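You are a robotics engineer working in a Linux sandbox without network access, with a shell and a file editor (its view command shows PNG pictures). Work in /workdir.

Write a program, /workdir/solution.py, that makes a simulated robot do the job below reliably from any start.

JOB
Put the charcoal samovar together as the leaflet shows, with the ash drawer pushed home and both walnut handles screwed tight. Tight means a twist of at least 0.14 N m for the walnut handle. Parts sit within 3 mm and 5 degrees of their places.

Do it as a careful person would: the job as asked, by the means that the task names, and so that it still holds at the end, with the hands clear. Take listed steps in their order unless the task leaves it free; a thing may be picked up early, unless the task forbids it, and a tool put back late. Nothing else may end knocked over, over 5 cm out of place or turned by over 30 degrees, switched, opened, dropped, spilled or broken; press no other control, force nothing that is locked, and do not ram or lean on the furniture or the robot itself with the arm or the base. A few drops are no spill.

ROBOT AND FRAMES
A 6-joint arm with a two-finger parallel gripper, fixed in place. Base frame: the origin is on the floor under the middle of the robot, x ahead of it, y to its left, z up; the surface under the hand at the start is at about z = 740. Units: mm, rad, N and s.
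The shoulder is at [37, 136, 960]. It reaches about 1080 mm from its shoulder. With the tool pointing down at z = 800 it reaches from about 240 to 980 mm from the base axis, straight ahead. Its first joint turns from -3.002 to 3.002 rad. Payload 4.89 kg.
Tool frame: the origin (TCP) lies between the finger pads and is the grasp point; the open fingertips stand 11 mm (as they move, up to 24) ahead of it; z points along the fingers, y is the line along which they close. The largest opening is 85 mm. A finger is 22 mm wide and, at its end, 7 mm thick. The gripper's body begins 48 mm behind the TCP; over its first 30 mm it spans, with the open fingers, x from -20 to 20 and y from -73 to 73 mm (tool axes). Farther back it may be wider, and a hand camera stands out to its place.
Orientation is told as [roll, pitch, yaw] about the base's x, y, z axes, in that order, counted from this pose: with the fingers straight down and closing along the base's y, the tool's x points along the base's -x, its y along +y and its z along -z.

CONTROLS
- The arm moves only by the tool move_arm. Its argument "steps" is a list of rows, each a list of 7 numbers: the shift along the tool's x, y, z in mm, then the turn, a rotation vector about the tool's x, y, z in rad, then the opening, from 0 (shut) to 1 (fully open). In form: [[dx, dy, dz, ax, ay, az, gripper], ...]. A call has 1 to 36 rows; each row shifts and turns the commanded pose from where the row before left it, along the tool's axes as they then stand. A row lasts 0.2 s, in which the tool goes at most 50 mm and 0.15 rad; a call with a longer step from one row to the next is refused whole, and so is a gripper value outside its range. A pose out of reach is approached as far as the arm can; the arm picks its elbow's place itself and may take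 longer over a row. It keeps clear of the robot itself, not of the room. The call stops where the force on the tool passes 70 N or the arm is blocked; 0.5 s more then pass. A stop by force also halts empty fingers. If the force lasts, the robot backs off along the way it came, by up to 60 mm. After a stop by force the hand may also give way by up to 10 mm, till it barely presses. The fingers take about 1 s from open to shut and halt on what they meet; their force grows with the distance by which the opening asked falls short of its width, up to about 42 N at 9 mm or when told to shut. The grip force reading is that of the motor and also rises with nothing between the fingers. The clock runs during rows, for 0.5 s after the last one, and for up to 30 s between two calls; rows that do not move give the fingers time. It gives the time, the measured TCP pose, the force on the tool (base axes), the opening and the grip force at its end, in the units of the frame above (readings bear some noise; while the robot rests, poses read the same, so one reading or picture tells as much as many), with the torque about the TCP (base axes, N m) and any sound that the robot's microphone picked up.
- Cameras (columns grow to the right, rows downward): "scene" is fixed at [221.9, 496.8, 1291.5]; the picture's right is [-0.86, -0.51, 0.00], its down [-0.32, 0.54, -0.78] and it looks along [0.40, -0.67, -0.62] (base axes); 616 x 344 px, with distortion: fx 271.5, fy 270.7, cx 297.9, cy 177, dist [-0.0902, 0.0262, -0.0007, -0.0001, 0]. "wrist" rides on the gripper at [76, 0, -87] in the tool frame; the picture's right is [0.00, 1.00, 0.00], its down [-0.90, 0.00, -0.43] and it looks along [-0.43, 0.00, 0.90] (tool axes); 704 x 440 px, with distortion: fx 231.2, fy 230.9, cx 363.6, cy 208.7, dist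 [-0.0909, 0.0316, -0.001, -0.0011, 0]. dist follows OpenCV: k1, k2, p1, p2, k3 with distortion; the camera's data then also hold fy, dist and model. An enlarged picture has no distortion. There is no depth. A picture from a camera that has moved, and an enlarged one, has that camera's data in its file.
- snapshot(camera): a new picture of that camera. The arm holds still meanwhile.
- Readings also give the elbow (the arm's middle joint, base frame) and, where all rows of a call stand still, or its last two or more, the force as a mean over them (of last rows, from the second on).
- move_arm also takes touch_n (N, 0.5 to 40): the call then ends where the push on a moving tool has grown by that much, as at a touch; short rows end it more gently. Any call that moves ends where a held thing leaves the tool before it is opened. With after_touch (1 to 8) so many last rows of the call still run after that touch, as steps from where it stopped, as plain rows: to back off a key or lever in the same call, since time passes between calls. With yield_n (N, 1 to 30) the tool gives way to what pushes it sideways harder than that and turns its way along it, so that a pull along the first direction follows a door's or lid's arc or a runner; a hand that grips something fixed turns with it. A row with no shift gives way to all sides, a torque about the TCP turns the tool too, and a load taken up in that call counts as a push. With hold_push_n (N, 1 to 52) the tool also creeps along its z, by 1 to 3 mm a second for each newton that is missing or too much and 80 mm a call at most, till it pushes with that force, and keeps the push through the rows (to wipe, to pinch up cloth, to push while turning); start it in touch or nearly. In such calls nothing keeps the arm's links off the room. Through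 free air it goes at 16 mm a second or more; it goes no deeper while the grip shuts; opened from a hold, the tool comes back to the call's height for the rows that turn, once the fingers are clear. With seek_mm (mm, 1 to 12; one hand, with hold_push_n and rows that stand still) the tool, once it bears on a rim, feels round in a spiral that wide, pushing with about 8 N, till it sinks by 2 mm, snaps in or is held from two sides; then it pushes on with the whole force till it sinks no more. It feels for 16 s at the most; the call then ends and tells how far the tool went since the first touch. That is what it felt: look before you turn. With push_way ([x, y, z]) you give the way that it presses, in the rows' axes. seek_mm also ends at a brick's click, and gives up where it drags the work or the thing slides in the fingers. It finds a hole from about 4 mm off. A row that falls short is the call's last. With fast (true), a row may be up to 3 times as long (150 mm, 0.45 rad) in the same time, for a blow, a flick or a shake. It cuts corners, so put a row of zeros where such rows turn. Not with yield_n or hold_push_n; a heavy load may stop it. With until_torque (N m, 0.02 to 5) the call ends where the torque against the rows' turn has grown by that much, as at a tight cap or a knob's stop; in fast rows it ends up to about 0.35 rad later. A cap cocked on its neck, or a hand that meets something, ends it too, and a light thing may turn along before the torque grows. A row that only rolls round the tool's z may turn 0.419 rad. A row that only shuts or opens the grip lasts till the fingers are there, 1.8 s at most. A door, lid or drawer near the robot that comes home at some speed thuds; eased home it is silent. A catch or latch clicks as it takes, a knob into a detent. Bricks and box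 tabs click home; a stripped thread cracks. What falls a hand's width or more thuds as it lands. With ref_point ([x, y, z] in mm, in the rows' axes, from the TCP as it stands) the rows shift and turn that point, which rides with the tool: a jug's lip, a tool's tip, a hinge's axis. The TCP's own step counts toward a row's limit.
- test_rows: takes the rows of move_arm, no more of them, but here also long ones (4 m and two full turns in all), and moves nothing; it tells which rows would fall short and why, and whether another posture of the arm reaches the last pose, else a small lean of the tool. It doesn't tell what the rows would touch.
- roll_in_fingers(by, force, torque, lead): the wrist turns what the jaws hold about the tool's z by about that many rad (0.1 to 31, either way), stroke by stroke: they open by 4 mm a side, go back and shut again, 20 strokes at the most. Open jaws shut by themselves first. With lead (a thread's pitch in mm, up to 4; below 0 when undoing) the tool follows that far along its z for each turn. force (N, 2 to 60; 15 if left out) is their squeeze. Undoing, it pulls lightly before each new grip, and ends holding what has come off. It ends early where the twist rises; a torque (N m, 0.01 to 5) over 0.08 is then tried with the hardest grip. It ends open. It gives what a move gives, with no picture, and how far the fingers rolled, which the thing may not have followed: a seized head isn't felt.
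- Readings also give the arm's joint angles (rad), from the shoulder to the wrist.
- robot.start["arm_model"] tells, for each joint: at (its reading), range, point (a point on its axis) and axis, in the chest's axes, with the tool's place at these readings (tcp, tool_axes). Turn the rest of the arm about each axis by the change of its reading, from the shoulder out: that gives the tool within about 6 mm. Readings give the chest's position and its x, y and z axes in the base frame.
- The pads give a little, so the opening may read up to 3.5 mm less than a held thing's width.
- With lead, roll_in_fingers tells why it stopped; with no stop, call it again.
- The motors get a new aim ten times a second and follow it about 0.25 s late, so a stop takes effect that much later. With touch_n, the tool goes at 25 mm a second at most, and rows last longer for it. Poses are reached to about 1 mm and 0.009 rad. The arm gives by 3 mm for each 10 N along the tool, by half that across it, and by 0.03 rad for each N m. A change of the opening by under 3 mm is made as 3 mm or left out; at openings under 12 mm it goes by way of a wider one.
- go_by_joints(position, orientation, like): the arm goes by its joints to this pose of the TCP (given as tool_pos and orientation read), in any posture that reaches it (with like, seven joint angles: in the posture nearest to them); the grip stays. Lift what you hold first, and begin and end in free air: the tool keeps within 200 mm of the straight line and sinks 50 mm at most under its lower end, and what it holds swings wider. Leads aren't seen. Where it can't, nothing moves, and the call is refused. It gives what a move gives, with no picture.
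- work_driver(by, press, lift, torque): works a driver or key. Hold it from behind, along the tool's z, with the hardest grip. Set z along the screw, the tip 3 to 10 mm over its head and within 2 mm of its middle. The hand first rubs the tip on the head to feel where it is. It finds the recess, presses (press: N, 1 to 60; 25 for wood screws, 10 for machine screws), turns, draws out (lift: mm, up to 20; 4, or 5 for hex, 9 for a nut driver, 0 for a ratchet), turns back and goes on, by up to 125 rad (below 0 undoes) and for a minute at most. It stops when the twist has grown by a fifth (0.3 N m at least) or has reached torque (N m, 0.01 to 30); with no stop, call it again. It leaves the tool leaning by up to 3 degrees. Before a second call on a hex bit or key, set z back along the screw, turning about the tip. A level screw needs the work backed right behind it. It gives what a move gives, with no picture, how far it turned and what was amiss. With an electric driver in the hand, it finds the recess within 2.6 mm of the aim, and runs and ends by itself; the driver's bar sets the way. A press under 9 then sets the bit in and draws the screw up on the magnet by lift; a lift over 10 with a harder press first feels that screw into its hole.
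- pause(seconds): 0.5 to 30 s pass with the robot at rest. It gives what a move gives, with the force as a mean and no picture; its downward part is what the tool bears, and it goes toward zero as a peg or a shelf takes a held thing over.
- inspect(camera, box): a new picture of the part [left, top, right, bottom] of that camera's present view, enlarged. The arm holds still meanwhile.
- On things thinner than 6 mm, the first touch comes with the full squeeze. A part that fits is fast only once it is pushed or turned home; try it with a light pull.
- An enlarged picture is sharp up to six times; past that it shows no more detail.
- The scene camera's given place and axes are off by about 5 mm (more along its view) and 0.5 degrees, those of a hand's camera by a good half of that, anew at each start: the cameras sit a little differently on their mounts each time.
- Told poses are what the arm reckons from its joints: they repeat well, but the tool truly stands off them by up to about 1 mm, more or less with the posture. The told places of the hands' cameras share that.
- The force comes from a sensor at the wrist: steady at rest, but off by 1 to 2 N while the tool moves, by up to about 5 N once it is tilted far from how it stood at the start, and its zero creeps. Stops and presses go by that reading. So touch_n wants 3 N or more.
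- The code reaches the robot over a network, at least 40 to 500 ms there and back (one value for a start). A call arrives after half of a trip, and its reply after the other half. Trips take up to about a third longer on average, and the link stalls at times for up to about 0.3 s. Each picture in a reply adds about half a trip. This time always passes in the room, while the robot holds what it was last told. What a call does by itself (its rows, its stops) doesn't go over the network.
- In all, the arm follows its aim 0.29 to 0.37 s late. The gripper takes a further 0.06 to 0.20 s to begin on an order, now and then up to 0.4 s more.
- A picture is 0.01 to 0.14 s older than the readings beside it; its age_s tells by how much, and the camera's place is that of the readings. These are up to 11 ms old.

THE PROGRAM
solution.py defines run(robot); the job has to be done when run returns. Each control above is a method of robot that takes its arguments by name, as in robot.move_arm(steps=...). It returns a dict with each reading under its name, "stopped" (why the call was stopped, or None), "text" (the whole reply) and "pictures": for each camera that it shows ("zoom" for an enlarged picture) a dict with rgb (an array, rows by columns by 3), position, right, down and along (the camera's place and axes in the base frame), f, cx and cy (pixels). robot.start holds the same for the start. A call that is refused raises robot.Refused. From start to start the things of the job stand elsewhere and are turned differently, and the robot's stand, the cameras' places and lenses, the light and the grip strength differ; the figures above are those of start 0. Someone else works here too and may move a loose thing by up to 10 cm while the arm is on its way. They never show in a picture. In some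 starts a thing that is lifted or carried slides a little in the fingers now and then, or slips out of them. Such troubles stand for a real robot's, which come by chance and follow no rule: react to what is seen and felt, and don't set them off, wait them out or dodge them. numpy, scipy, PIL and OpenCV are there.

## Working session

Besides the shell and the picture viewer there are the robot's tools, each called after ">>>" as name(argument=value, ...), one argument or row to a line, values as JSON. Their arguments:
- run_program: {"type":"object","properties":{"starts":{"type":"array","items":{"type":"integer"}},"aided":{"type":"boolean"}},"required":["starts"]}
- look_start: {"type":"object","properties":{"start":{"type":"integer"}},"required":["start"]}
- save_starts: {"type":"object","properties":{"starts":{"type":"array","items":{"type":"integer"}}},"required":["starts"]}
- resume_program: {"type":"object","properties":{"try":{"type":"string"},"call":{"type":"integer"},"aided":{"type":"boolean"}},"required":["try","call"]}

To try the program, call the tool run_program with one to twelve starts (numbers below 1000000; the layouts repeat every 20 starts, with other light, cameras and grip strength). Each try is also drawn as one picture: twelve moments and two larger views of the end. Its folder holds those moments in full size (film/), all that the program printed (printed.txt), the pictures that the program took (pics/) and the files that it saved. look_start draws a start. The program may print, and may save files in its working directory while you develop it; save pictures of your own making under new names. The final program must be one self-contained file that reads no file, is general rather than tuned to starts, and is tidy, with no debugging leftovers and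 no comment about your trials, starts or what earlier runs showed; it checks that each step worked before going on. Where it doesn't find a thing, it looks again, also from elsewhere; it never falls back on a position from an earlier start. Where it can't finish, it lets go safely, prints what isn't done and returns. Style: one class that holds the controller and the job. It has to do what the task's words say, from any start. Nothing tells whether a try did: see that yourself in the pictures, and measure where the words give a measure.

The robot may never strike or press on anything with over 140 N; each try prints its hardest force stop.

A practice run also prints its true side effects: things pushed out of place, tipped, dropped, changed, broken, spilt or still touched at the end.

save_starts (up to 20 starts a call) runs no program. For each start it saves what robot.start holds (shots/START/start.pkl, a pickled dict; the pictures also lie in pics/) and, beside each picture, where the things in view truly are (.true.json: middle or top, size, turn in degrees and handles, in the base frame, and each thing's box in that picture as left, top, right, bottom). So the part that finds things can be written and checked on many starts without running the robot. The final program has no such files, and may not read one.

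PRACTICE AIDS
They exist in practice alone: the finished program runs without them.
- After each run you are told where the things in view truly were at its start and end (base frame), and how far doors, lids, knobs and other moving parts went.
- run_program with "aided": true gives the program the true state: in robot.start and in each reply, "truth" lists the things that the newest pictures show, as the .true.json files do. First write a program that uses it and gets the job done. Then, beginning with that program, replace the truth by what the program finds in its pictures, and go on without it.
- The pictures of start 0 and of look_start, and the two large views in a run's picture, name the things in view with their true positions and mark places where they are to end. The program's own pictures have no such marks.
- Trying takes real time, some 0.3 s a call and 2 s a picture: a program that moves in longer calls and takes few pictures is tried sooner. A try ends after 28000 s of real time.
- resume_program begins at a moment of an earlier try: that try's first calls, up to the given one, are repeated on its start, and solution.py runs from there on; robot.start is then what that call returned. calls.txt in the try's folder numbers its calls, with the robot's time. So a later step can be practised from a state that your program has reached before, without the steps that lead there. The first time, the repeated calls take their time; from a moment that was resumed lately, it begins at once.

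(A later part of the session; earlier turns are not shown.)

```bash
cd /workdir; for s in 1 17 12 18; do echo "=== $s"; grep -n "DROP\|PICK\|Once\|Stopped\|SEATED\|END" runs/023_start$s/log.txt | cut -c1-170 | head -70; done
```

```text
=== 1
38:PICK ash drawer [370.1, -258.3, 744.3] tilt 0.00 cost 0.90 open 38 [ 1.57  0.47 -0.  ] -> [ 0.78  0.33 -0.33]
47:Once DROP at row 17 of 22
49:Once more: the ash drawer slipped.
55:PICK ash drawer [519.5, -96.7, 758.2] tilt 1.49 cost 1.38 open 41 [ 0.56  0.05 -0.24] -> [-0.79 -0.62  0.62]
78:PICK ash drawer [402.9, 40.2, 755.4] tilt 0.63 cost 3.55 open 38 [-0.93  0.82 -0.19] -> [ 1.57 -0.47  0.  ]
83:Once more: the ash drawer lies otherwise than it seemed.
87:PICK ash drawer [407.7, 42.2, 744.4] tilt 0.62 cost 5.06 open 23 [-0.91  0.75 -0.23] -> [ 1.57 -0.47  0.  ]
98:Once more: the fingers missed the ash drawer.
104:PICK ash drawer [401.6, 37.7, 740.3] tilt 0.00 cost 0.75 open 38 [-1.07 -0.41 -0.22] -> [ 0.78  0.33 -0.33]
133:SEATED True ash drawer off [-0.7, 0.1, 0.0] [ 0.    -0.002  0.013]
138:PICK drip bowl [359.2, 398.9, 744.3] tilt 0.00 cost 0.74 open 78 [ 0.26  0.12 -0.46] -> [-0.   -0.   -0.47]
147:Once DROP at row 23 of 30
149:Once more: the drip bowl slipped.
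155:PICK drip bowl [460.7, 61.0, 740.3] tilt 0.00 cost 0.37 open 78 [-0.26 -0.12 -0.46] -> [-0.   -0.   -0.47]
179:SEATED True drip bowl off [-0.4, -0.4, -0.2] [-0.002 -0.006  0.   ]
183:PICK tap key [450.1, -345.3, 744.3] tilt 0.00 cost 0.06 open 54 [ 0.01  0.   -0.16] -> [ 0.    0.   -0.16]
192:Once DROP at row 16 of 30
194:Once more: the tap key slipped.
201:PICK tap key [472.5, -122.8, 753.5] tilt 1.74 cost 1.64 open 54 [ 1.31 -0.01  0.02] -> [0.   0.   0.04]
224:PICK tap key [362.0, -186.9, 758.5] tilt 1.78 cost 0.48 open 32 [0.01 0.1  0.05] -> [0.   0.   0.04]
247:PICK tap key [361.2, -187.5, 758.2] tilt 1.77 cost 1.09 open 32 [0.02 0.12 0.51] -> [0.   0.   0.52]
269:PICK tap key [360.1, -186.5, 758.2] tilt 1.77 cost 0.87 open 32 [-0.06  0.09 -0.43] -> [-0.    0.   -0.43]
292:PICK tap key [361.8, -321.1, 758.1] tilt 1.77 cost 0.41 open 32 [0.   0.09 0.04] -> [0.   0.   0.04]
315:PICK tap key [361.9, -321.1, 758.1] tilt 1.77 cost 0.80 open 32 [-0.03  0.08 -0.43] -> [-0.    0.   -0.43]
337:PICK tap key [360.0, -322.9, 758.1] tilt 1.77 cost 1.09 open 32 [0.03 0.11 0.51] -> [0.   0.   0.52]
359:PICK tap key [360.3, -325.4, 758.1] tilt 1.77 cost 0.57 open 32 [0.   0.12 0.04] -> [0.   0.   0.04]
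382:PICK tap key [467.4, -258.9, 758.2] tilt 1.77 cost 0.52 open 32 [-0.01 -0.11  0.04] -> [0.   0.   0.04]
405:PICK tap key [466.6, -259.0, 758.3] tilt 1.77 cost 0.84 open 32 [ 0.02 -0.1  -0.43] -> [-0.    0.   -0.43]
428:PICK tap key [465.5, -261.3, 758.1] tilt 1.77 cost 0.56 open 32 [-0.01  0.12  0.04] -> [-0.79  0.03  0.03]
451:PICK tap key [477.4, -240.3, 758.2] tilt 1.77 cost 0.75 open 32 [-0.79 -0.05  0.11] -> [-0.79  0.03  0.03]
474:PICK tap key [473.9, -243.1, 758.1] tilt 1.76 cost 0.73 open 32 [-0.79  0.1  -0.05] -> [ 0.79 -0.03  0.03]
491:Stopped step: the tap key could not be fitted
494:PICK walnut handle [450.1, -180.3, 744.3] tilt 0.00 cost 0.06 open 49 [0.04 0.   0.  ] -> [-0.78  0.    0.  ]
503:Once DROP at row 17 of 21
505:Once more: the walnut handle slipped.
527:SEATED False walnut handle off [-1.5, -0.3, 5.9] [-0.     0.006  0.   ]
528:PICK walnut handle [643.3, -77.6, 864.0] tilt 0.01 cost 0.15 open 40 [-0.    0.    0.01] -> [0. 0. 0.]
542:SEATED True walnut handle off [-0.7, -0.4, -0.0] [-0.003 -0.001 -0.   ]
547:PICK walnut handle [398.2, -257.4, 758.3] tilt 1.59 cost 2.38 open 49 [ 0.23 -0.11  0.79] -> [ 0.79  0.56 -0.56]
556:Once DROP at row 19 of 23
558:Once more: the walnut handle slipped.
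564:PICK walnut handle [422.0, -233.4, 744.3] tilt 0.00 cost 0.05 open 49 [-0.  0.  0.] -> [-0.78  0.    0.  ]
592:SEATED True walnut handle off [-0.6, 0.5, 1.5] [0.006 0.005 0.   ]
595:END clock 1555.1 cpu 4629.768590799 MB 334
=== 17
37:PICK ash drawer [569.7, -407.5, 744.0] tilt 0.00 cost 0.90 open 38 [1.57 0.47 0.  ] -> [ 0.78  0.33 -0.33]
46:Once DROP at row 18 of 22
48:Once more: the ash drawer slipped.
54:PICK ash drawer [726.3, -228.2, 746.1] tilt 0.33 cost 1.67 open 48 [ 0.5   0.38 -0.01] -> [-0.    0.   -0.16]
78:PICK ash drawer [593.6, -119.8, 740.0] tilt 0.00 cost 0.43 open 38 [-0.   -0.   -0.47] -> [ 0.78  0.33 -0.33]
102:SEATED True ash drawer off [-0.9, -2.2, -0.0] [-0.     0.014 -0.008]
107:PICK drip bowl [554.3, 257.4, 744.0] tilt 0.00 cost 0.74 open 78 [ 0.27  0.12 -0.45] -> [-0.   -0.   -0.47]
116:Once DROP at row 27 of 31
118:Once more: the drip bowl slipped.
124:PICK drip bowl [662.6, -121.3, 740.0] tilt 0.00 cost 0.05 open 78 [-0.    0.   -0.63] -> [-0.   -0.   -0.63]
153:SEATED True drip bowl off [0.3, -0.2, -1.1] [-0.001 -0.006  0.   ]
157:PICK tap key [649.8, -494.2, 744.0] tilt 0.00 cost 0.06 open 54 [-0.   -0.   -0.16] -> [-0.   -0.   -0.16]
166:Once DROP at row 17 of 30
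168:Once more: the tap key slipped.
174:PICK tap key [745.3, -264.0, 753.9] tilt 1.77 cost 0.74 open 32 [ 1.29 -0.02  0.08] -> [0.   0.   0.04]
197:PICK tap key [681.7, -333.8, 758.0] tilt 1.77 cost 0.53 open 32 [ 0.01 -0.12  0.05] -> [0.   0.   0.04]
220:PICK tap key [680.7, -333.4, 758.0] tilt 1.77 cost 1.05 open 32 [-0.03 -0.1   0.52] -> [0.   0.   0.52]
243:PICK tap key [562.1, -364.4, 758.0] tilt 1.77 cost 0.54 open 32 [ 0.01 -0.12  0.05] -> [0.   0.   0.04]
265:PICK tap key [561.2, -363.8, 758.0] tilt 1.77 cost 0.87 open 32 [ 0.03 -0.1  -0.42] -> [-0.    0.   -0.43]
287:PICK tap key [562.6, -364.3, 758.0] tilt 1.78 cost 1.06 open 32 [-0.02 -0.11  0.52] -> [0.   0.   0.52]
309:PICK tap key [562.5, -364.8, 758.0] tilt 1.77 cost 0.53 open 32 [ 0.01 -0.12  0.05] -> [0.   0.   0.04]
332:PICK tap key [562.1, -439.4, 758.0] tilt 1.77 cost 0.52 open 32 [ 0.   -0.11  0.05] -> [0.   0.   0.04]
354:PICK tap key [562.0, -438.9, 758.0] tilt 1.77 cost 0.87 open 32 [ 0.02 -0.11 -0.42] -> [-0.    0.   -0.43]
376:PICK tap key [561.6, -438.9, 758.0] tilt 1.77 cost 1.05 open 32 [-0.03 -0.1   0.52] -> [0.   0.   0.52]
398:PICK tap key [560.7, -439.0, 758.0] tilt 1.77 cost 0.53 open 32 [ 0.02 -0.12  0.05] -> [ 0.79 -0.03  0.03]
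420:PICK tap key [568.9, -458.3, 758.0] tilt 1.77 cost 0.80 open 32 [ 0.79 -0.12 -0.05] -> [ 0.79 -0.03  0.03]
442:PICK tap key [568.1, -457.9, 758.0] tilt 1.77 cost 1.14 open 32 [ 0.82  0.23 -0.38] -> [ 0.79  0.3  -0.3 ]
459:Stopped step: the tap key could not be fitted
462:PICK walnut handle [649.7, -404.6, 744.0] tilt 0.00 cost 0.06 open 49 [ 0.02 -0.    0.  ] -> [0.78 0.   0.  ]
471:Once DROP at row 16 of 23
473:Once more: the walnut handle slipped.
479:PICK walnut handle [816.4, -249.5, 740.0] tilt 0.00 cost 0.25 open 49 [-0.    0.   -0.31] -> [-0.    0.   -0.31]
499:PICK walnut handle [649.7, -329.7, 744.0] tilt 0.00 cost 0.06 open 49 [0.04 0.   0.  ] -> [0.78 0.   0.  ]
508:Once DROP at row 12 of 20
510:Once more: the walnut handle slipped.
520:PICK walnut handle [588.6, -364.9, 744.0] tilt 0.00 cost 0.05 open 49 [0. 0. 0.] -> [0.78 0.   0.  ]
550:SEATED True walnut handle off [-0.2, -0.6, 0.2] [0.001 0.005 0.   ]
555:PICK walnut handle [806.9, -263.5, 753.8] tilt 1.58 cost 0.39 open 49 [-0.69  0.12  0.12] -> [ 3.14 -0.   -0.17]
578:PICK walnut handle [672.7, -351.2, 757.3] tilt 1.56 cost 1.69 open 49 [-0.01 -0.   -0.78] -> [0.   0.   0.79]
600:PICK walnut handle [651.0, -351.6, 744.0] tilt 0.00 cost 0.05 open 49 [ 0.01 -0.    0.  ] -> [0.78 0.   0.  ]
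605:Once more: the walnut handle is no longer there.
612:PICK walnut handle [709.2, -319.1, 744.0] tilt 0.00 cost 0.05 open 49 [-0.  0.  0.] -> [0.78 0.   0.  ]
635:SEATED True walnut handle off [0.1, -0.5, -0.3] [0.001 0.004 0.   ]
638:END clock 1620.5 cpu 1163.169575347 MB 315
=== 12
39:PICK ash drawer [410.4, -399.8, 744.4] tilt 0.00 cost 0.89 open 38 [ 1.55  0.47 -0.01] -> [ 0.79  0.33 -0.33]
48:Once DROP at row 18 of 22
50:Once more: the ash drawer slipped.
56:PICK ash drawer [587.4, -238.6, 757.9] tilt 1.50 cost 1.35 open 41 [ 0.68  0.1  -0.23] -> [-0.79 -0.62  0.62]
79:PICK ash drawer [446.8, -112.7, 740.4] tilt 0.00 cost 0.71 open 38 [-0.95 -0.38 -0.27] -> [ 0.79  0.33 -0.33]
111:SEATED True ash drawer off [-0.8, -2.3, -0.0] [ 0.001  0.015 -0.006]
116:PICK drip bowl [393.5, 251.1, 744.4] tilt 0.00 cost 0.75 open 78 [ 0.28  0.13 -0.45] -> [ 0.    0.   -0.47]
125:Once DROP at row 25 of 31
127:Once more: the drip bowl slipped.
133:PICK drip bowl [507.4, -100.8, 740.4] tilt 0.00 cost 0.05 open 78 [-0.    0.   -0.63] -> [ 0.    0.   -0.63]
157:SEATED True drip bowl off [0.2, 0.4, -0.4] [-0.003 -0.006  0.   ]
161:PICK tap key [488.1, -488.6, 744.4] tilt 0.00 cost 0.07 open 54 [-0.03 -0.   -0.16] -> [ 0.    0.   -0.16]
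170:Once DROP at row 26 of 30
172:Once more: the tap key slipped.
178:PICK tap key [611.4, -299.1, 775.4] tilt 2.21 cost 2.45 open 32 [ 1.77 -0.19  0.08] -> [-0.    0.   -0.27]
189:Once more: the fingers missed the tap key.
195:PICK tap key [611.4, -305.7, 755.9] tilt 1.67 cost 4.28 open 45 [ 1.75 -0.4  -0.1 ] -> [ 0.    0.   -1.26]
281:Once more: the tap key does not go in.
429:Stopped step: the tap key is nowhere to be seen
439:PICK walnut handle [490.1, -399.0, 744.4] tilt 0.00 cost 1.32 open 49 [-1.59 -0.63  0.01] -> [-0.   -0.   -0.63]
448:Once DROP at row 16 of 24
450:Once more: the walnut handle slipped.
456:PICK walnut handle [492.2, -324.1, 744.4] tilt 0.00 cost 0.05 open 49 [-0.  0.  0.] -> [0.78 0.   0.  ]
465:Once DROP at row 16 of 21
467:Once more: the walnut handle slipped.
507:PICK walnut handle [440.4, -443.0, 744.4] tilt 0.00 cost 0.05 open 49 [-0.  0. -0.] -> [0.78 0.   0.  ]
512:Once more: the walnut handle is no longer there.
549:PICK walnut handle [513.0, -456.8, 744.4] tilt 0.00 cost 0.30 open 40 [ 0.52  0.   -0.  ] -> [-0.  0.  0.]
572:SEATED True walnut handle off [-0.3, -0.3, -0.1] [ 0.003  0.003 -0.   ]
703:Stopped step: the walnut handle is nowhere to be seen
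706:END clock 1953.7 cpu 831.862663233 MB 329
=== 18
37:PICK ash drawer [470.1, -358.2, 741.6] tilt 0.00 cost 0.90 open 38 [1.57 0.47 0.  ] -> [ 0.79  0.33 -0.33]
46:Once DROP at row 17 of 22
48:Once more: the ash drawer slipped.
54:PICK ash drawer [629.0, -182.0, 751.3] tilt 0.37 cost 2.04 open 38 [ 0.66  0.51 -0.05] -> [ 0.79  0.33 -0.33]
83:SEATED True ash drawer off [-0.9, 0.2, 0.0] [ 0.001 -0.01  -0.008]
88:PICK drip bowl [446.8, 300.4, 741.5] tilt 0.00 cost 0.74 open 78 [ 0.25  0.12 -0.46] -> [ 0.    0.   -0.47]
97:Once DROP at row 24 of 31
99:Once more: the drip bowl slipped.
106:PICK drip bowl [550.2, -20.4, 737.6] tilt 0.00 cost 0.05 open 78 [-0.    0.   -0.63] -> [ 0.    0.   -0.63]
111:Once more: the drip bowl is no longer there.
118:PICK drip bowl [467.2, 16.5, 737.6] tilt 0.00 cost 0.29 open 78 [-0.79 -0.44 -0.44] -> [ 0.    0.   -0.63]
128:Once more: the drip bowl slipped.
134:PICK drip bowl [520.8, -31.4, 737.6] tilt 0.00 cost 0.05 open 78 [-0.    0.   -0.63] -> [ 0.    0.   -0.63]
163:SEATED True drip bowl off [-0.0, -0.3, -1.1] [ 0.002 -0.002 -0.   ]
167:PICK tap key [549.5, -444.2, 741.7] tilt 0.00 cost 0.06 open 54 [ 0.01  0.   -0.16] -> [ 0.    0.   -0.16]
176:Once DROP at row 17 of 30
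178:Once more: the tap key slipped.
184:PICK tap key [610.4, -225.6, 741.2] tilt 1.10 cost 2.28 open 19 [-1.6   0.63 -0.06] -> [-0.    0.82 -0.17]
206:PICK tap key [511.4, -338.3, 759.4] tilt 1.79 cost 4.66 open 54 [ 2.99 -0.31 -0.81] -> [ 0.    0.   -0.94]
217:Once more: the fingers missed the tap key.
223:PICK tap key [511.4, -341.8, 755.8] tilt 1.78 cost 4.14 open 54 [ 2.86 -0.28 -0.79] -> [ 0.    0.   -0.94]
234:Once more: the fingers missed the tap key.
240:PICK tap key [511.0, -343.6, 754.7] tilt 1.73 cost 4.19 open 54 [ 2.82 -0.18 -0.44] -> [ 0.    0.   -1.26]
269:SEATED True tap key off [2.3, 0.4, -0.4] [-0.003  0.004 -0.003]
273:PICK walnut handle [549.3, -279.2, 741.7] tilt 0.00 cost 0.06 open 49 [0.03 0.   0.  ] -> [-0.78  0.    0.  ]
282:Once DROP at row 17 of 21
284:Once more: the walnut handle slipped.
294:PICK walnut handle [559.6, -348.2, 755.3] tilt 1.58 cost 1.24 open 49 [-0.94 -0.05 -0.18] -> [3.14 0.   0.15]
303:Once DROP at row 22 of 26
305:Once more: the walnut handle slipped.
311:PICK walnut handle [541.2, -362.3, 741.7] tilt 0.00 cost 0.05 open 49 [-0.  0.  0.] -> [-0.78  0.    0.  ]
384:Once more: the handle does not sit on the axis of the hand.
396:PICK walnut handle [541.8, -362.0, 741.7] tilt 0.00 cost 0.21 open 49 [ 0.52 -0.    0.  ] -> [-0.78  0.01  0.  ]
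464:Once more: the handle does not sit on the axis of the hand.
476:PICK walnut handle [541.7, -360.5, 741.7] tilt 0.00 cost 0.21 open 49 [-0.52 -0.    0.  ] -> [0.78 0.01 0.  ]
523:Once more: the handle does not sit on the axis of the hand.
535:PICK walnut handle [541.0, -361.8, 741.7] tilt 0.00 cost 0.36 open 49 [-1.04 -0.    0.  ] -> [-0.78  0.01  0.  ]
608:Once more: the handle does not sit on the axis of the hand.
620:PICK walnut handle [544.9, -366.1, 741.7] tilt 0.00 cost 0.37 open 49 [ 1.05 -0.    0.  ] -> [-0.78  0.01  0.  ]
641:Once more: the handle does not sit on the axis of the hand.
653:PICK walnut handle [543.4, -365.4, 741.7] tilt 0.00 cost 0.52 open 49 [ 1.56 -0.    0.  ] -> [0.78 0.01 0.  ]
695:Once more: the handle does not sit on the axis of the hand.
707:PICK walnut handle [542.6, -365.5, 741.7] tilt 0.00 cost 0.52 open 49 [-1.57 -0.   -0.  ] -> [-0.78  0.01  0.  ]
754:Once more: the handle does not sit on the axis of the hand.
766:PICK walnut handle [542.1, -365.0, 741.7] tilt 0.00 cost 0.05 open 49 [-0.01 -0.    0.  ] -> [0.78 0.01 0.  ]
839:Once more: the handle does not sit on the axis of the hand.
851:PICK walnut handle [542.1, -366.5, 741.7] tilt 0.00 cost 0.68 open 49 [-2.09 -0.    0.  ] -> [-0.78  0.01  0.01]
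893:Once more: the handle does not sit on the axis of the hand.
905:PICK walnut handle [541.8, -366.2, 741.7] tilt 0.00 cost 0.21 open 49 [-0.52 -0.    0.  ] -> [0.78 0.01 0.01]
991:Once more: the walnut handle does not go in.
1003:PICK walnut handle [542.4, -368.2, 741.7] tilt 0.00 cost 0.68 open 49 [ 2.09 -0.   -0.  ] -> [-0.78  0.01  0.01]
1050:Once more: the handle does not sit on the axis of the hand.
1062:PICK walnut handle [548.1, -373.2, 741.7] tilt 0.00 cost 0.20 open 49 [ 0.51 -0.    0.  ] -> [0.78 0.01 0.01]
1143:Once more: the walnut handle does not go in.
1150:Stopped step: the walnut handle could not be fitted
1156:PICK walnut handle [547.1, -373.5, 741.7] tilt 0.00 cost 0.84 open 49 [-2.62 -0.    0.  ] -> [-0.78  0.01  0.01]
1225:Once more: the handle does not sit on the axis of the hand.
1237:PICK walnut handle [545.1, -372.6, 741.7] tilt 0.00 cost 0.36 open 49 [-1.04 -0.    0.  ] -> [-0.79  0.    0.  ]
1306:Once more: the handle does not sit on the axis of the hand.
1320:PICK walnut handle [544.9, -372.4, 741.7] tilt 0.00 cost 0.37 open 49 [ 1.05 -0.    0.  ] -> [0.79 0.01 0.  ]
1394:Once more: the handle does not sit on the axis of the hand.
1406:PICK walnut handle [543.3, -373.7, 741.7] tilt 0.00 cost 0.99 open 49 [-3.13 -0.    0.  ] -> [-0.78 -0.    0.  ]
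1449:Once more: the handle does not sit on the axis of the hand.
1462:PICK walnut handle [541.3, -372.2, 741.7] tilt 0.00 cost 0.52 open 49 [ 1.57 -0.   -0.  ] -> [-0.78 -0.    0.  ]
1525:Once more: the handle does not sit on the axis of the hand.
1538:PICK walnut handle [540.7, -370.1, 741.7] tilt 0.00 cost 0.52 open 49 [-1.56 -0.    0.  ] -> [-0.79 -0.    0.  ]
1606:Once more: the handle does not sit on the axis of the hand.
1619:PICK walnut handle [539.6, -370.6, 741.7] tilt 0.00 cost 0.68 open 49 [-2.09 -0.   -0.  ] -> [ 0.78 -0.01  0.01]
1671:Once more: the handle does not sit on the axis of the hand.
1684:PICK walnut handle [543.1, -368.2, 741.7] tilt 0.00 cost 0.67 open 49 [ 2.08 -0.    0.  ] -> [-0.78 -0.01  0.  ]
```

```bash
cd /workdir && sed -n 273,395p runs/023_start18/log.txt | cut -c1-260
```

```text
PICK walnut handle [549.3, -279.2, 741.7] tilt 0.00 cost 0.06 open 49 [0.03 0.   0.  ] -> [-0.78  0.    0.  ]
      cpu 1.9 | amovar:l s0.17 e0.85 c0.81 d[3.5, -0.4, 0.3] t0/0 | holder:l s1.00 e0.53 c0.63  | tray:l s0.58 e0.71 c0.71 d[1.6, -1.2, -7.4] t0/0 | drawer:s s0.17 e0.37 c0.53 d[3.6, -0.7, -1.1] t1/0 | p bowl:s s0.73 e0.47 c0.92 d[3.8, -1.1, -2.4] t0/0 | handl
   #179 t667 move_arm n10  [549.5, -278.9, 922.2] [0.0, -0.002, 0.032] F[0.2, 0.3, -0.6] gap 49.2   
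   #180 t672 move_arm n19 {'touch_n': 8} [549.2, -279.1, 835.8] [-0.004, 0.007, 0.021] F[0.5, 0.4, -0.1] gap 49.2   
   #181 picture 52 f=783
      cpu 0.2 | tray:l s0.16 e0.76 c0.87 d[1.6, -1.2, -7.4] t0/0 | handle:l s0.48 e0.87 c0.75 d[-0.8, 0.4, -2.9] t90/90 | handle:l s1.00 e0.86 c0.66 d[-0.1, -0.6, -2.8] t0/0 |  crown:l s0.15 e0.61 c0.63 d[-0.4, 0.3, -2.4] t0/0
   #182 t674 move_arm n4  [549.2, -279.5, 820.7] [0.002, -0.003, 0.033] F[0.3, 0.3, -0.1] gap 49.2   
   #183 t677 move_arm n8 {'touch_n': 6} [548.9, -279.8, 785.8] [0.002, -0.003, 0.033] F[0.7, 0.3, -0.4] gap 49.2   
   #184 t679 move_arm n2  [548.9, -279.8, 786.0] [0.002, -0.003, 0.033] F[0.6, 0.4, -0.4] gap 26.8   
Once DROP at row 17 of 21
   #185 t684 move_arm n19  [748.1, -178.6, 931.9] [0.0, 0.002, -0.773] F[0.3, 0.0, -0.5] gap 40.8   ['heard: thud']
Once more: the walnut handle slipped.
   #186 t688 move_arm n14  [686.8, -177.9, 1011.5] [-0.002, -0.304, -0.007] F[0.6, -0.4, -0.8] gap 85.2   
   #187 picture 53 f=386
      cpu 0.2 | amovar:l s0.88 e0.54 c0.67 d[3.5, -0.4, 0.3] t0/0 | tray:l s0.39 e0.93 c0.81 d[1.6, -1.2, -7.4] t0/0 | drawer:s s0.26 e0.55 c0.57 d[3.6, -0.7, -1.1] t1/0 | p bowl:s s0.92 e0.63 c0.93 d[3.8, -1.1, -2.4] t0/0 | ap key:s s0.85 e0.36 c0.50 d[6.4, -
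   #188 t692 move_arm n14  [705.1, -221.5, 1011.4] [-0.002, -0.297, 0.799] F[-0.1, 0.5, -0.3] gap 85.2   
   #189 picture 54 f=388
      cpu 5.8 | amovar:l s0.67 e0.54 c0.74 d[3.5, -0.4, 0.3] t0/0 | tray:l s0.47 e0.90 c0.62 d[-17.0, 574.9, -7.4] t0/0 | tray:l s0.30 e0.86 c0.80 d[1.6, -1.2, -7.4] t0/0 | drawer:s s0.42 e0.46 c0.63 d[3.6, -0.7, -1.1] t1/0 | p bowl:s s0.97 e0.52 c0.86 d[3.8, 
   #190 t704 move_arm n20  [555.4, -347.2, 941.1] [0.003, -0.293, -0.794] F[0.9, 0.0, -0.6] gap 85.2   
   #191 t705 move_arm n3 {'touch_n': 8} [553.9, -346.7, 935.6] [0.0, -0.302, -0.801] F[1.3, -0.5, -0.2] gap 85.2   
   #192 picture 55 f=483
PICK walnut handle [559.6, -348.2, 755.3] tilt 1.58 cost 1.24 open 49 [-0.94 -0.05 -0.18] -> [3.14 0.   0.15]
      cpu 13.4 | holder:l s1.00 e0.83 c0.61  | tray:l s0.55 e0.88 c0.70 d[1.6, -1.2, -7.4] t0/0 | handle:l s1.00 e0.86 c0.70 d[0.7, -0.8, -2.9] t90/90 | e pipe:l s0.39 e0.52 c0.56 d[-3.8, 1.2, -1.9] t0/0 |  crown:l s1.00 e0.90 c0.73 d[0.2, -1.3, -2.5] t0/0
   #193 t723 move_arm n9  [568.0, -371.5, 924.1] [0.11, -0.148, -0.948] F[0.7, 0.2, -0.2] gap 49.2   
   #194 t728 move_arm n23 {'touch_n': 8} [568.8, -372.4, 819.0] [0.118, -0.15, -0.939] F[1.0, 0.2, 0.0] gap 49.2   
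   #195 picture 56 f=876
      cpu 0.2 | holder:l s0.45 e0.35 c0.89  | handle:l s1.00 e0.88 c0.66 d[0.8, -1.2, -3.5] t91/90
   #196 t731 move_arm n4  [571.3, -372.8, 804.8] [0.11, -0.14, -0.948] F[0.7, -0.1, -0.2] gap 49.2   
   #197 t734 move_arm n9 {'touch_n': 6} [577.9, -375.4, 769.7] [0.11, -0.14, -0.948] F[1.2, -0.2, -0.5] gap 49.2   
   #198 t736 move_arm n2  [577.7, -375.4, 770.5] [0.11, -0.14, -0.948] F[0.9, 0.6, 1.6] gap 26.8   
Once DROP at row 22 of 26
   #199 t742 move_arm n24  [562.2, -366.1, 842.1] [-0.001, -0.147, -3.14] F[1.0, 0.3, -0.2] gap 41.2   ['heard: thud']
Once more: the walnut handle slipped.
   #200 t750 move_arm n33  [512.1, -365.7, 1007.3] [-0.003, -0.298, 0.002] F[0.9, 0.1, -0.6] gap 85.2   
   #201 picture 57 f=387
      cpu 0.2 | amovar:l s0.42 e0.67 c0.78 d[3.5, -0.4, 0.3] t0/0 | holder:l s1.00 e0.77 c0.62  | tray:l s0.88 e0.91 c0.70 d[1.6, -1.2, -7.4] t0/0 | drawer:s s0.59 e0.48 c0.86 d[3.6, -0.7, -1.1] t1/0 | p bowl:s s0.89 e0.58 c0.83 d[3.8, -1.1, -2.4] t0/0 | ap ke
   #202 t754 move_arm n14  [529.3, -409.6, 1007.6] [0.002, -0.303, 0.799] F[0.2, 0.2, -0.8] gap 85.2   
   #203 picture 58 f=387
PICK walnut handle [541.2, -362.3, 741.7] tilt 0.00 cost 0.05 open 49 [-0.  0.  0.] -> [-0.78  0.    0.  ]
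      cpu 5.4 | holder:l s1.00 e0.75 c0.57  | tray:l s0.86 e0.77 c0.68 d[1.6, -1.2, -7.4] t0/0 | p bowl:s s0.10 e0.67 c0.75 d[3.8, -1.1, -2.4] t0/0 | handle:l s1.00 e0.77 c0.78 d[0.2, 0.7, -2.3] t0/180 | e pipe:l s1.00 e0.85 c0.25 d[-1.8, 0.6, -1.9] t0/0 |  cr
   #204 t765 move_arm n14  [541.1, -362.3, 921.7] [0.0, -0.003, 0.002] F[1.3, -0.1, -0.5] gap 49.2   
   #205 t769 move_arm n19 {'touch_n': 8} [541.1, -362.3, 835.7] [0.0, -0.002, -0.007] F[0.9, 0.1, -0.4] gap 49.2   
   #206 picture 59 f=783
      cpu 0.1 | holder:l s0.83 e0.39 c0.65  | handle:l s1.00 e0.65 c0.74 d[0.7, -0.5, -2.4] t0/180
   #207 t772 move_arm n4  [541.4, -363.1, 820.7] [0.003, 0.01, 0.002] F[1.1, 0.3, -0.2] gap 49.2   
   #208 t774 move_arm n8 {'touch_n': 6} [541.9, -363.8, 786.2] [0.0, -0.002, 0.002] F[0.7, 0.1, -0.2] gap 49.2   
   #209 t776 move_arm n2  [542.0, -363.8, 786.3] [0.0, -0.002, 0.002] F[0.7, 0.1, 0.0] gap 26.8   
   #210 t782 move_arm n23  [747.8, -179.3, 933.2] [0.002, -0.002, -0.775] F[0.8, -0.1, -0.5] gap 26.8   
   #211 t784 move_arm n4 {'touch_n': 8} [748.3, -177.6, 922.8] [0.002, -0.002, -0.784] F[0.9, 0.4, -0.3] gap 26.8   
   #212 picture 60 f=653
      in hand shift [-1.1, -0.4, 0.6] turn [0.003 0.003 0.   ]
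      samovar True [-4.0, -0.8, -0.3] -0.002
      cpu 0.2 | amovar:l s0.15 e0.83 c0.61 d[-0.5, -1.4, -0.0] t0/0 | tray:l s0.18 e0.84 c0.78 d[1.6, -1.2, -7.4] t0/0 | handle:h s1.00 e0.64 c0.52 d[0.6, -2.4, -2.5] t0/180 | handle:l s1.00 e0.63 c0.74 d[-2.7, -1.1, -2.5] t92/90 |  crown:l s0.11 e0.55 c0.40 d
   #213 t786 move_arm n3 {'touch_n': 8} [743.3, -179.3, 919.5] [0.002, -0.002, -0.784] F[0.9, 0.2, -0.2] gap 26.8   
   #214 picture 61 f=652
      in hand shift [0.4, 0.1, 0.0] turn [0.003 0.001 0.   ]
      samovar True [-0.2, 0.4, -0.3] -0.0014
      cpu 0.2 | amovar:l s0.12 e0.84 c0.63 d[-0.8, -1.0, -0.3] t0/0 | tray:l s0.16 e0.77 c0.75 d[1.6, -1.2, -7.4] t0/0 | handle:h s1.00 e0.63 c0.49 d[0.4, -1.8, -2.8] t0/180 | handle:l s1.00 e0.71 c0.77 d[-2.7, -1.1, -2.5] t92/90 |  crown:l s0.13 e0.61 c0.38 d
   #215 t788 move_arm n2 {'touch_n': 8} [743.4, -179.3, 919.5] [0.004, 0.007, -0.784] F[1.4, 0.2, -0.3] gap 26.8   
   #216 t790 move_arm n8 {'touch_n': 5} [743.1, -179.4, 911.3] [0.004, 0.005, -0.784] F[1.2, 0.2, 0.4] gap 26.8  stopped in row 6: the force on the tool changed by as much as was aske 
   #217 t792 move_arm n2  [743.1, -179.4, 911.3] [0.003, 0.007, -0.784] F[0.9, 0.4, 0.2] gap 26.8   
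   #218 t793 move_arm n5 {'touch_n': 10} [743.2, -179.5, 911.3] [0.003, 0.005, -0.783] F[1.1, 0.3, 0.4] gap 26.8  stopped in row 4: the force on the tool changed by as much as was aske 
   #219 t795 move_arm n2  [743.1, -179.4, 911.3] [0.003, 0.007, -0.784] F[1.0, 0.3, 0.2] gap 26.8   
   #220 t796 move_arm n5 {'touch_n': 10} [743.2, -179.5, 911.3] [0.004, 0.005, -0.784] F[1.5, 0.3, 0.3] gap 26.8  stopped in row 4: the force on the tool changed by as much as was aske 
   #221 t798 move_arm n2  [743.2, -179.5, 911.3] [0.004, 0.007, -0.784] F[0.9, 0.4, 0.4] gap 26.8   
   #222 t799 move_arm n5 {'touch_n': 10} [743.2, -179.5, 911.3] [0.004, 0.005, -0.784] F[1.4, 0.5, 0.4] gap 26.8  stopped in row 4: the force on the tool changed by as much as was aske 
   #223 t801 move_arm n2  [743.2, -179.5, 911.3] [0.003, 0.007, -0.784] F[1.3, 0.3, 0.3] gap 26.8   
   #224 t802 move_arm n5 {'touch_n': 10} [743.2, -179.4, 911.3] [0.003, 0.005, -0.784] F[1.4, 0.2, 0.2] gap 26.8  stopped in row 4: the force on the tool changed by as much as was aske 
   #225 t804 move_arm n2  [743.1, -179.3, 911.3] [0.003, 0.007, -0.783] F[1.3, 0.6, 0.3] gap 26.8   
   #226 t821 move_arm n4 {'hold_push_n': 10, 'seek_mm': 4, 'push_way': [-0.001039839878890729, 0.00040644191770214047, 0.9999993767688025]} [743.0, -179.0, 909.8] [0.003, 0.002, -0.782] F[-0.7, -1.8, 7.2] gap 26.8   
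   #227 t823 move_arm n4 {'touch_n': 5} [743.2, -178.7, 910.0] [0.005, 0.0, -0.782] F[0.7, 0.1, 0.3] gap 26.8  stopped in row 3: the force on the tool changed by as much as was aske 
      push_home False off seat [0.1, 0.2, 9.4]
   #228 t824 move_arm n3 {'touch_n': 20} [742.6, -177.9, 919.2] [0.009, 0.009, -0.782] F[1.2, 0.2, -1.1] gap 26.8   
   #229 t827 move_arm n8  [743.3, -179.7, 931.3] [0.014, -0.002, -0.782] F[0.8, 0.4, -1.0] gap 26.8   
   #230 t828 move_arm n3 {'touch_n': 8} [743.1, -179.4, 923.1] [0.007, 0.0, -0.782] F[0.7, 0.7, -0.5] gap 26.8   
   #231 picture 62 f=649
      in hand shift [-0.4, 0.1, -0.7] turn [-0.003  0.014  0.   ]
      samovar True [0.2, 0.0, -0.3] 0.0006
      cpu 0.3 | amovar:l s0.14 e0.84 c0.64 d[-0.6, -1.2, -0.6] t0/0 | tray:l s0.18 e0.81 c0.79 d[1.6, -1.2, -7.4] t0/0 | handle:h s1.00 e0.62 c0.50 d[0.5, -2.0, -3.5] t1/179 | handle:l s1.00 e0.73 c0.75 d[-2.7, -1.1, -2.5] t92/90 |  crown:l s0.15 e0.59 c0.39 d
   #232 t831 move_arm n2 {'touch_n': 8} [742.3, -178.4, 917.5] [0.007, -0.016, -0.782] F[0.6, 0.0, -0.6] gap 26.8   
   #233 picture 63 f=653
      in hand shift [0.2, -0.0, -0.3] turn [-0. -0.  0.]
      samovar True [0.4, 0.3, -0.4] -0.0011
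      cpu 0.1 | amovar:l s0.13 e0.87 c0.70 d[-0.1, -0.9, -1.0] t1/0 | tray:l s0.16 e0.79 c0.82 d[1.6, -1.2, -7.4] t0/0 | handle:h s1.00 e0.63 c0.49 d[0.8, -2.1, -2.8] t0/180 | handle:l s0.93 e0.71 c0.65 d[-2.7, -1.1, -2.5] t92/90 |  crown:l s0.11 e0.56 c0.42 d
   #234 t833 move_arm n2 {'touch_n': 8} [742.6, -179.1, 917.4] [0.007, -0.016, -0.782] F[1.0, 0.3, -0.4] gap 26.8   
   #235 t835 move_arm n8 {'touch_n': 5} [742.9, -179.5, 910.1] [0.007, -0.016, -0.782] F[1.1, 0.2, 0.0] gap 26.8  stopped in row 5: the force on the tool changed by as much as was aske 
   #236 t836 move_arm n2  [742.8, -179.5, 910.1] [0.007, -0.016, -0.782] F[1.1, 0.0, 0.0] gap 26.8   
   #237 t838 move_arm n5 {'touch_n': 10} [742.9, -179.5, 910.1] [0.007, -0.016, -0.782] F[1.4, 0.0, 0.5] gap 26.8  stopped in row 4: the force on the tool changed by as much as was aske 
   #238 t839 move_arm n2  [742.9, -179.5, 910.1] [0.007, -0.016, -0.782] F[1.0, -0.1, 0.2] gap 26.8   
   #239 t841 move_arm n5 {'touch_n': 10} [743.0, -179.6, 910.0] [0.007, -0.016, -0.782] F[1.4, 0.1, 0.4] gap 26.8  stopped in row 4: the force on the tool changed by as much as was aske 
   #240 t842 move_arm n2  [742.9, -179.6, 910.1] [0.007, -0.016, -0.782] F[1.1, -0.2, 0.0] gap 26.8   
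   #241 t844 move_arm n5 {'touch_n': 10} [743.6, -179.3, 910.0] [0.007, -0.016, -0.782] F[1.4, -0.3, 0.5] gap 26.8  stopped in row 4: the force on the tool changed by as much as was aske 
   #242 t845 move_arm n2  [743.5, -179.2, 910.0] [0.007, -0.016, -0.782] F[0.9, -0.2, 0.2] gap 26.8   
   #243 t847 move_arm n5 {'touch_n': 10} [743.6, -179.3, 910.0] [0.007, -0.016, -0.782] F[1.2, -0.3, 0.3] gap 26.8  stopped in row 4: the force on the tool changed by as much as was aske 
   #244 t848 move_arm n2  [743.5, -179.3, 910.0] [0.007, -0.016, -0.782] F[1.0, -0.1, 0.1] gap 26.8   
   #245 t866 move_arm n4 {'hold_push_n': 10, 'seek_mm': 4, 'push_way': [0.02423133353027394, -0.0009530317553247074, 0.9997059238625216]} [743.3, -179.3, 908.8] [0.007, -0.018, -0.784] F[1.2, -1.1, 7.4] gap 26.5   
   #246 t867 move_arm n5 {'touch_n': 5} [743.6, -179.3, 908.9] [0.007, -0.014, -0.782] F[1.8, -0.1, 0.5] gap 26.5  stopped in row 3: the force on the tool changed by as much as was aske 
      push_home False off seat [0.4, -0.5, 10.4]
   #247 t869 move_arm n3 {'touch_n': 20} [743.0, -178.6, 916.7] [0.01, -0.005, -0.782] F[1.6, 0.3, -1.0] gap 26.5   
   #248 t871 move_arm n8  [743.3, -179.5, 930.4] [0.007, -0.012, -0.773] F[1.1, 0.1, -1.3] gap 26.5   
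   #249 t873 move_arm n4 {'touch_n': 8} [743.3, -179.3, 920.0] [0.007, -0.014, -0.782] F[1.3, -0.1, -0.3] gap 26.5   
   #250 picture 64 f=641
      in hand shift [-0.5, -0.1, -1.1] turn [-0.004  0.035  0.   ]
      samovar True [0.3, -0.1, -0.3] 0.0005
      cpu 0.1 | amovar:l s0.14 e0.87 c0.61 d[0.2, -1.2, -1.3] t1/0 | tray:l s0.16 e0.85 c0.77 d[1.6, -1.2, -7.4] t0/0 | handle:h s1.00 e0.62 c0.51 d[1.0, -2.4, -3.2] t2/178 | handle:l s1.00 e0.69 c0.73 d[-2.7, -1.1, -2.5] t92/90 |  crown:l s0.14 e0.65 c0.38 d[
   #251 t875 move_arm n2 {'touch_n': 8} [742.6, -178.3, 916.3] [0.007, -0.04, -0.782] F[1.5, 0.0, -0.4] gap 26.5   
   #252 picture 65 f=633
      in hand shift [0.2, 0.3, -0.1] turn [-0.    -0.001  0.   ]
      samovar True [0.2, 0.3, -0.3] -0.0006
      cpu 0.2 | amovar:l s0.14 e0.86 c0.67 d[0.4, -0.9, -1.7] t1/0 | tray:l s0.16 e0.85 c0.76 d[1.6, -1.2, -7.4] t0/0 | handle:h s1.00 e0.64 c0.50 d[0.7, -1.5, -2.7] t1/179 | handle:l s0.85 e0.67 c0.71 d[-2.7, -1.1, -2.5] t92/90 |  crown:l s0.13 e0.60 c0.40 d[
   #253 t877 move_arm n2 {'touch_n': 8} [743.7, -177.9, 915.1] [0.005, -0.049, -0.782] F[1.1, -0.3, -0.6] gap 26.5   
Once more: the handle does not sit on the axis of the hand.
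   #254 t879 move_arm n2 {'touch_n': 15} [743.1, -179.5, 917.5] [0.009, -0.01, -0.782] F[1.1, -0.3, -0.6] gap 26.5   
   #255 t884 move_arm n22  [539.4, -361.2, 821.0] [-0.002, -0.059, -0.787] F[1.6, 0.3, -0.9] gap 26.5   
   #256 t886 move_arm n3 {'touch_n': 8} [541.3, -362.3, 814.8] [0.0, -0.051, -0.778] F[1.0, -0.1, -0.9] gap 26.5   
   #257 t889 move_arm n10 {'touch_n': 4} [541.1, -362.6, 784.1] [0.0, -0.051, -0.778] F[1.1, -0.1, 0.0] gap 26.5  stopped in row 10: the force on the tool changed by as much as was ask 
   #258 t890 move_arm n2  [541.1, -362.6, 784.1] [0.0, -0.051, -0.778] F[1.5, -0.2, -0.2] gap 49.5   
   #259 t893 move_arm n9  [539.1, -360.8, 833.6] [0.0, -0.051, -0.778] F[1.2, -0.1, -1.2] gap 49.5   
   #260 t898 move_arm n16  [518.2, -363.7, 943.6] [0.005, -0.297, 0.0] F[1.4, -0.3, -1.1] gap 85.2   
   #261 picture 66 f=483
      cpu 0.2 | holder:l s1.00 e0.72 c0.63  | tray:l s0.74 e0.87 c0.69 d[1.6, -1.2, -7.4] t0/0 | drawer:s s0.17 e0.74 c0.79 d[0.4, -0.6, -3.4] t1/0 | handle:l s1.00 e0.75 c0.73 d[1.5, -0.7, -2.3] t0/180 | e pipe:l s0.41 e0.78 c0.66 d[-1.8, 0.6, -1.9] t0/0 |  c
   #262 t902 move_arm n14  [524.4, -379.7, 943.9] [-0.003, -0.3, 0.799] F[0.6, 0.2, -0.4] gap 85.2   
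   #263 picture 67 f=483
```

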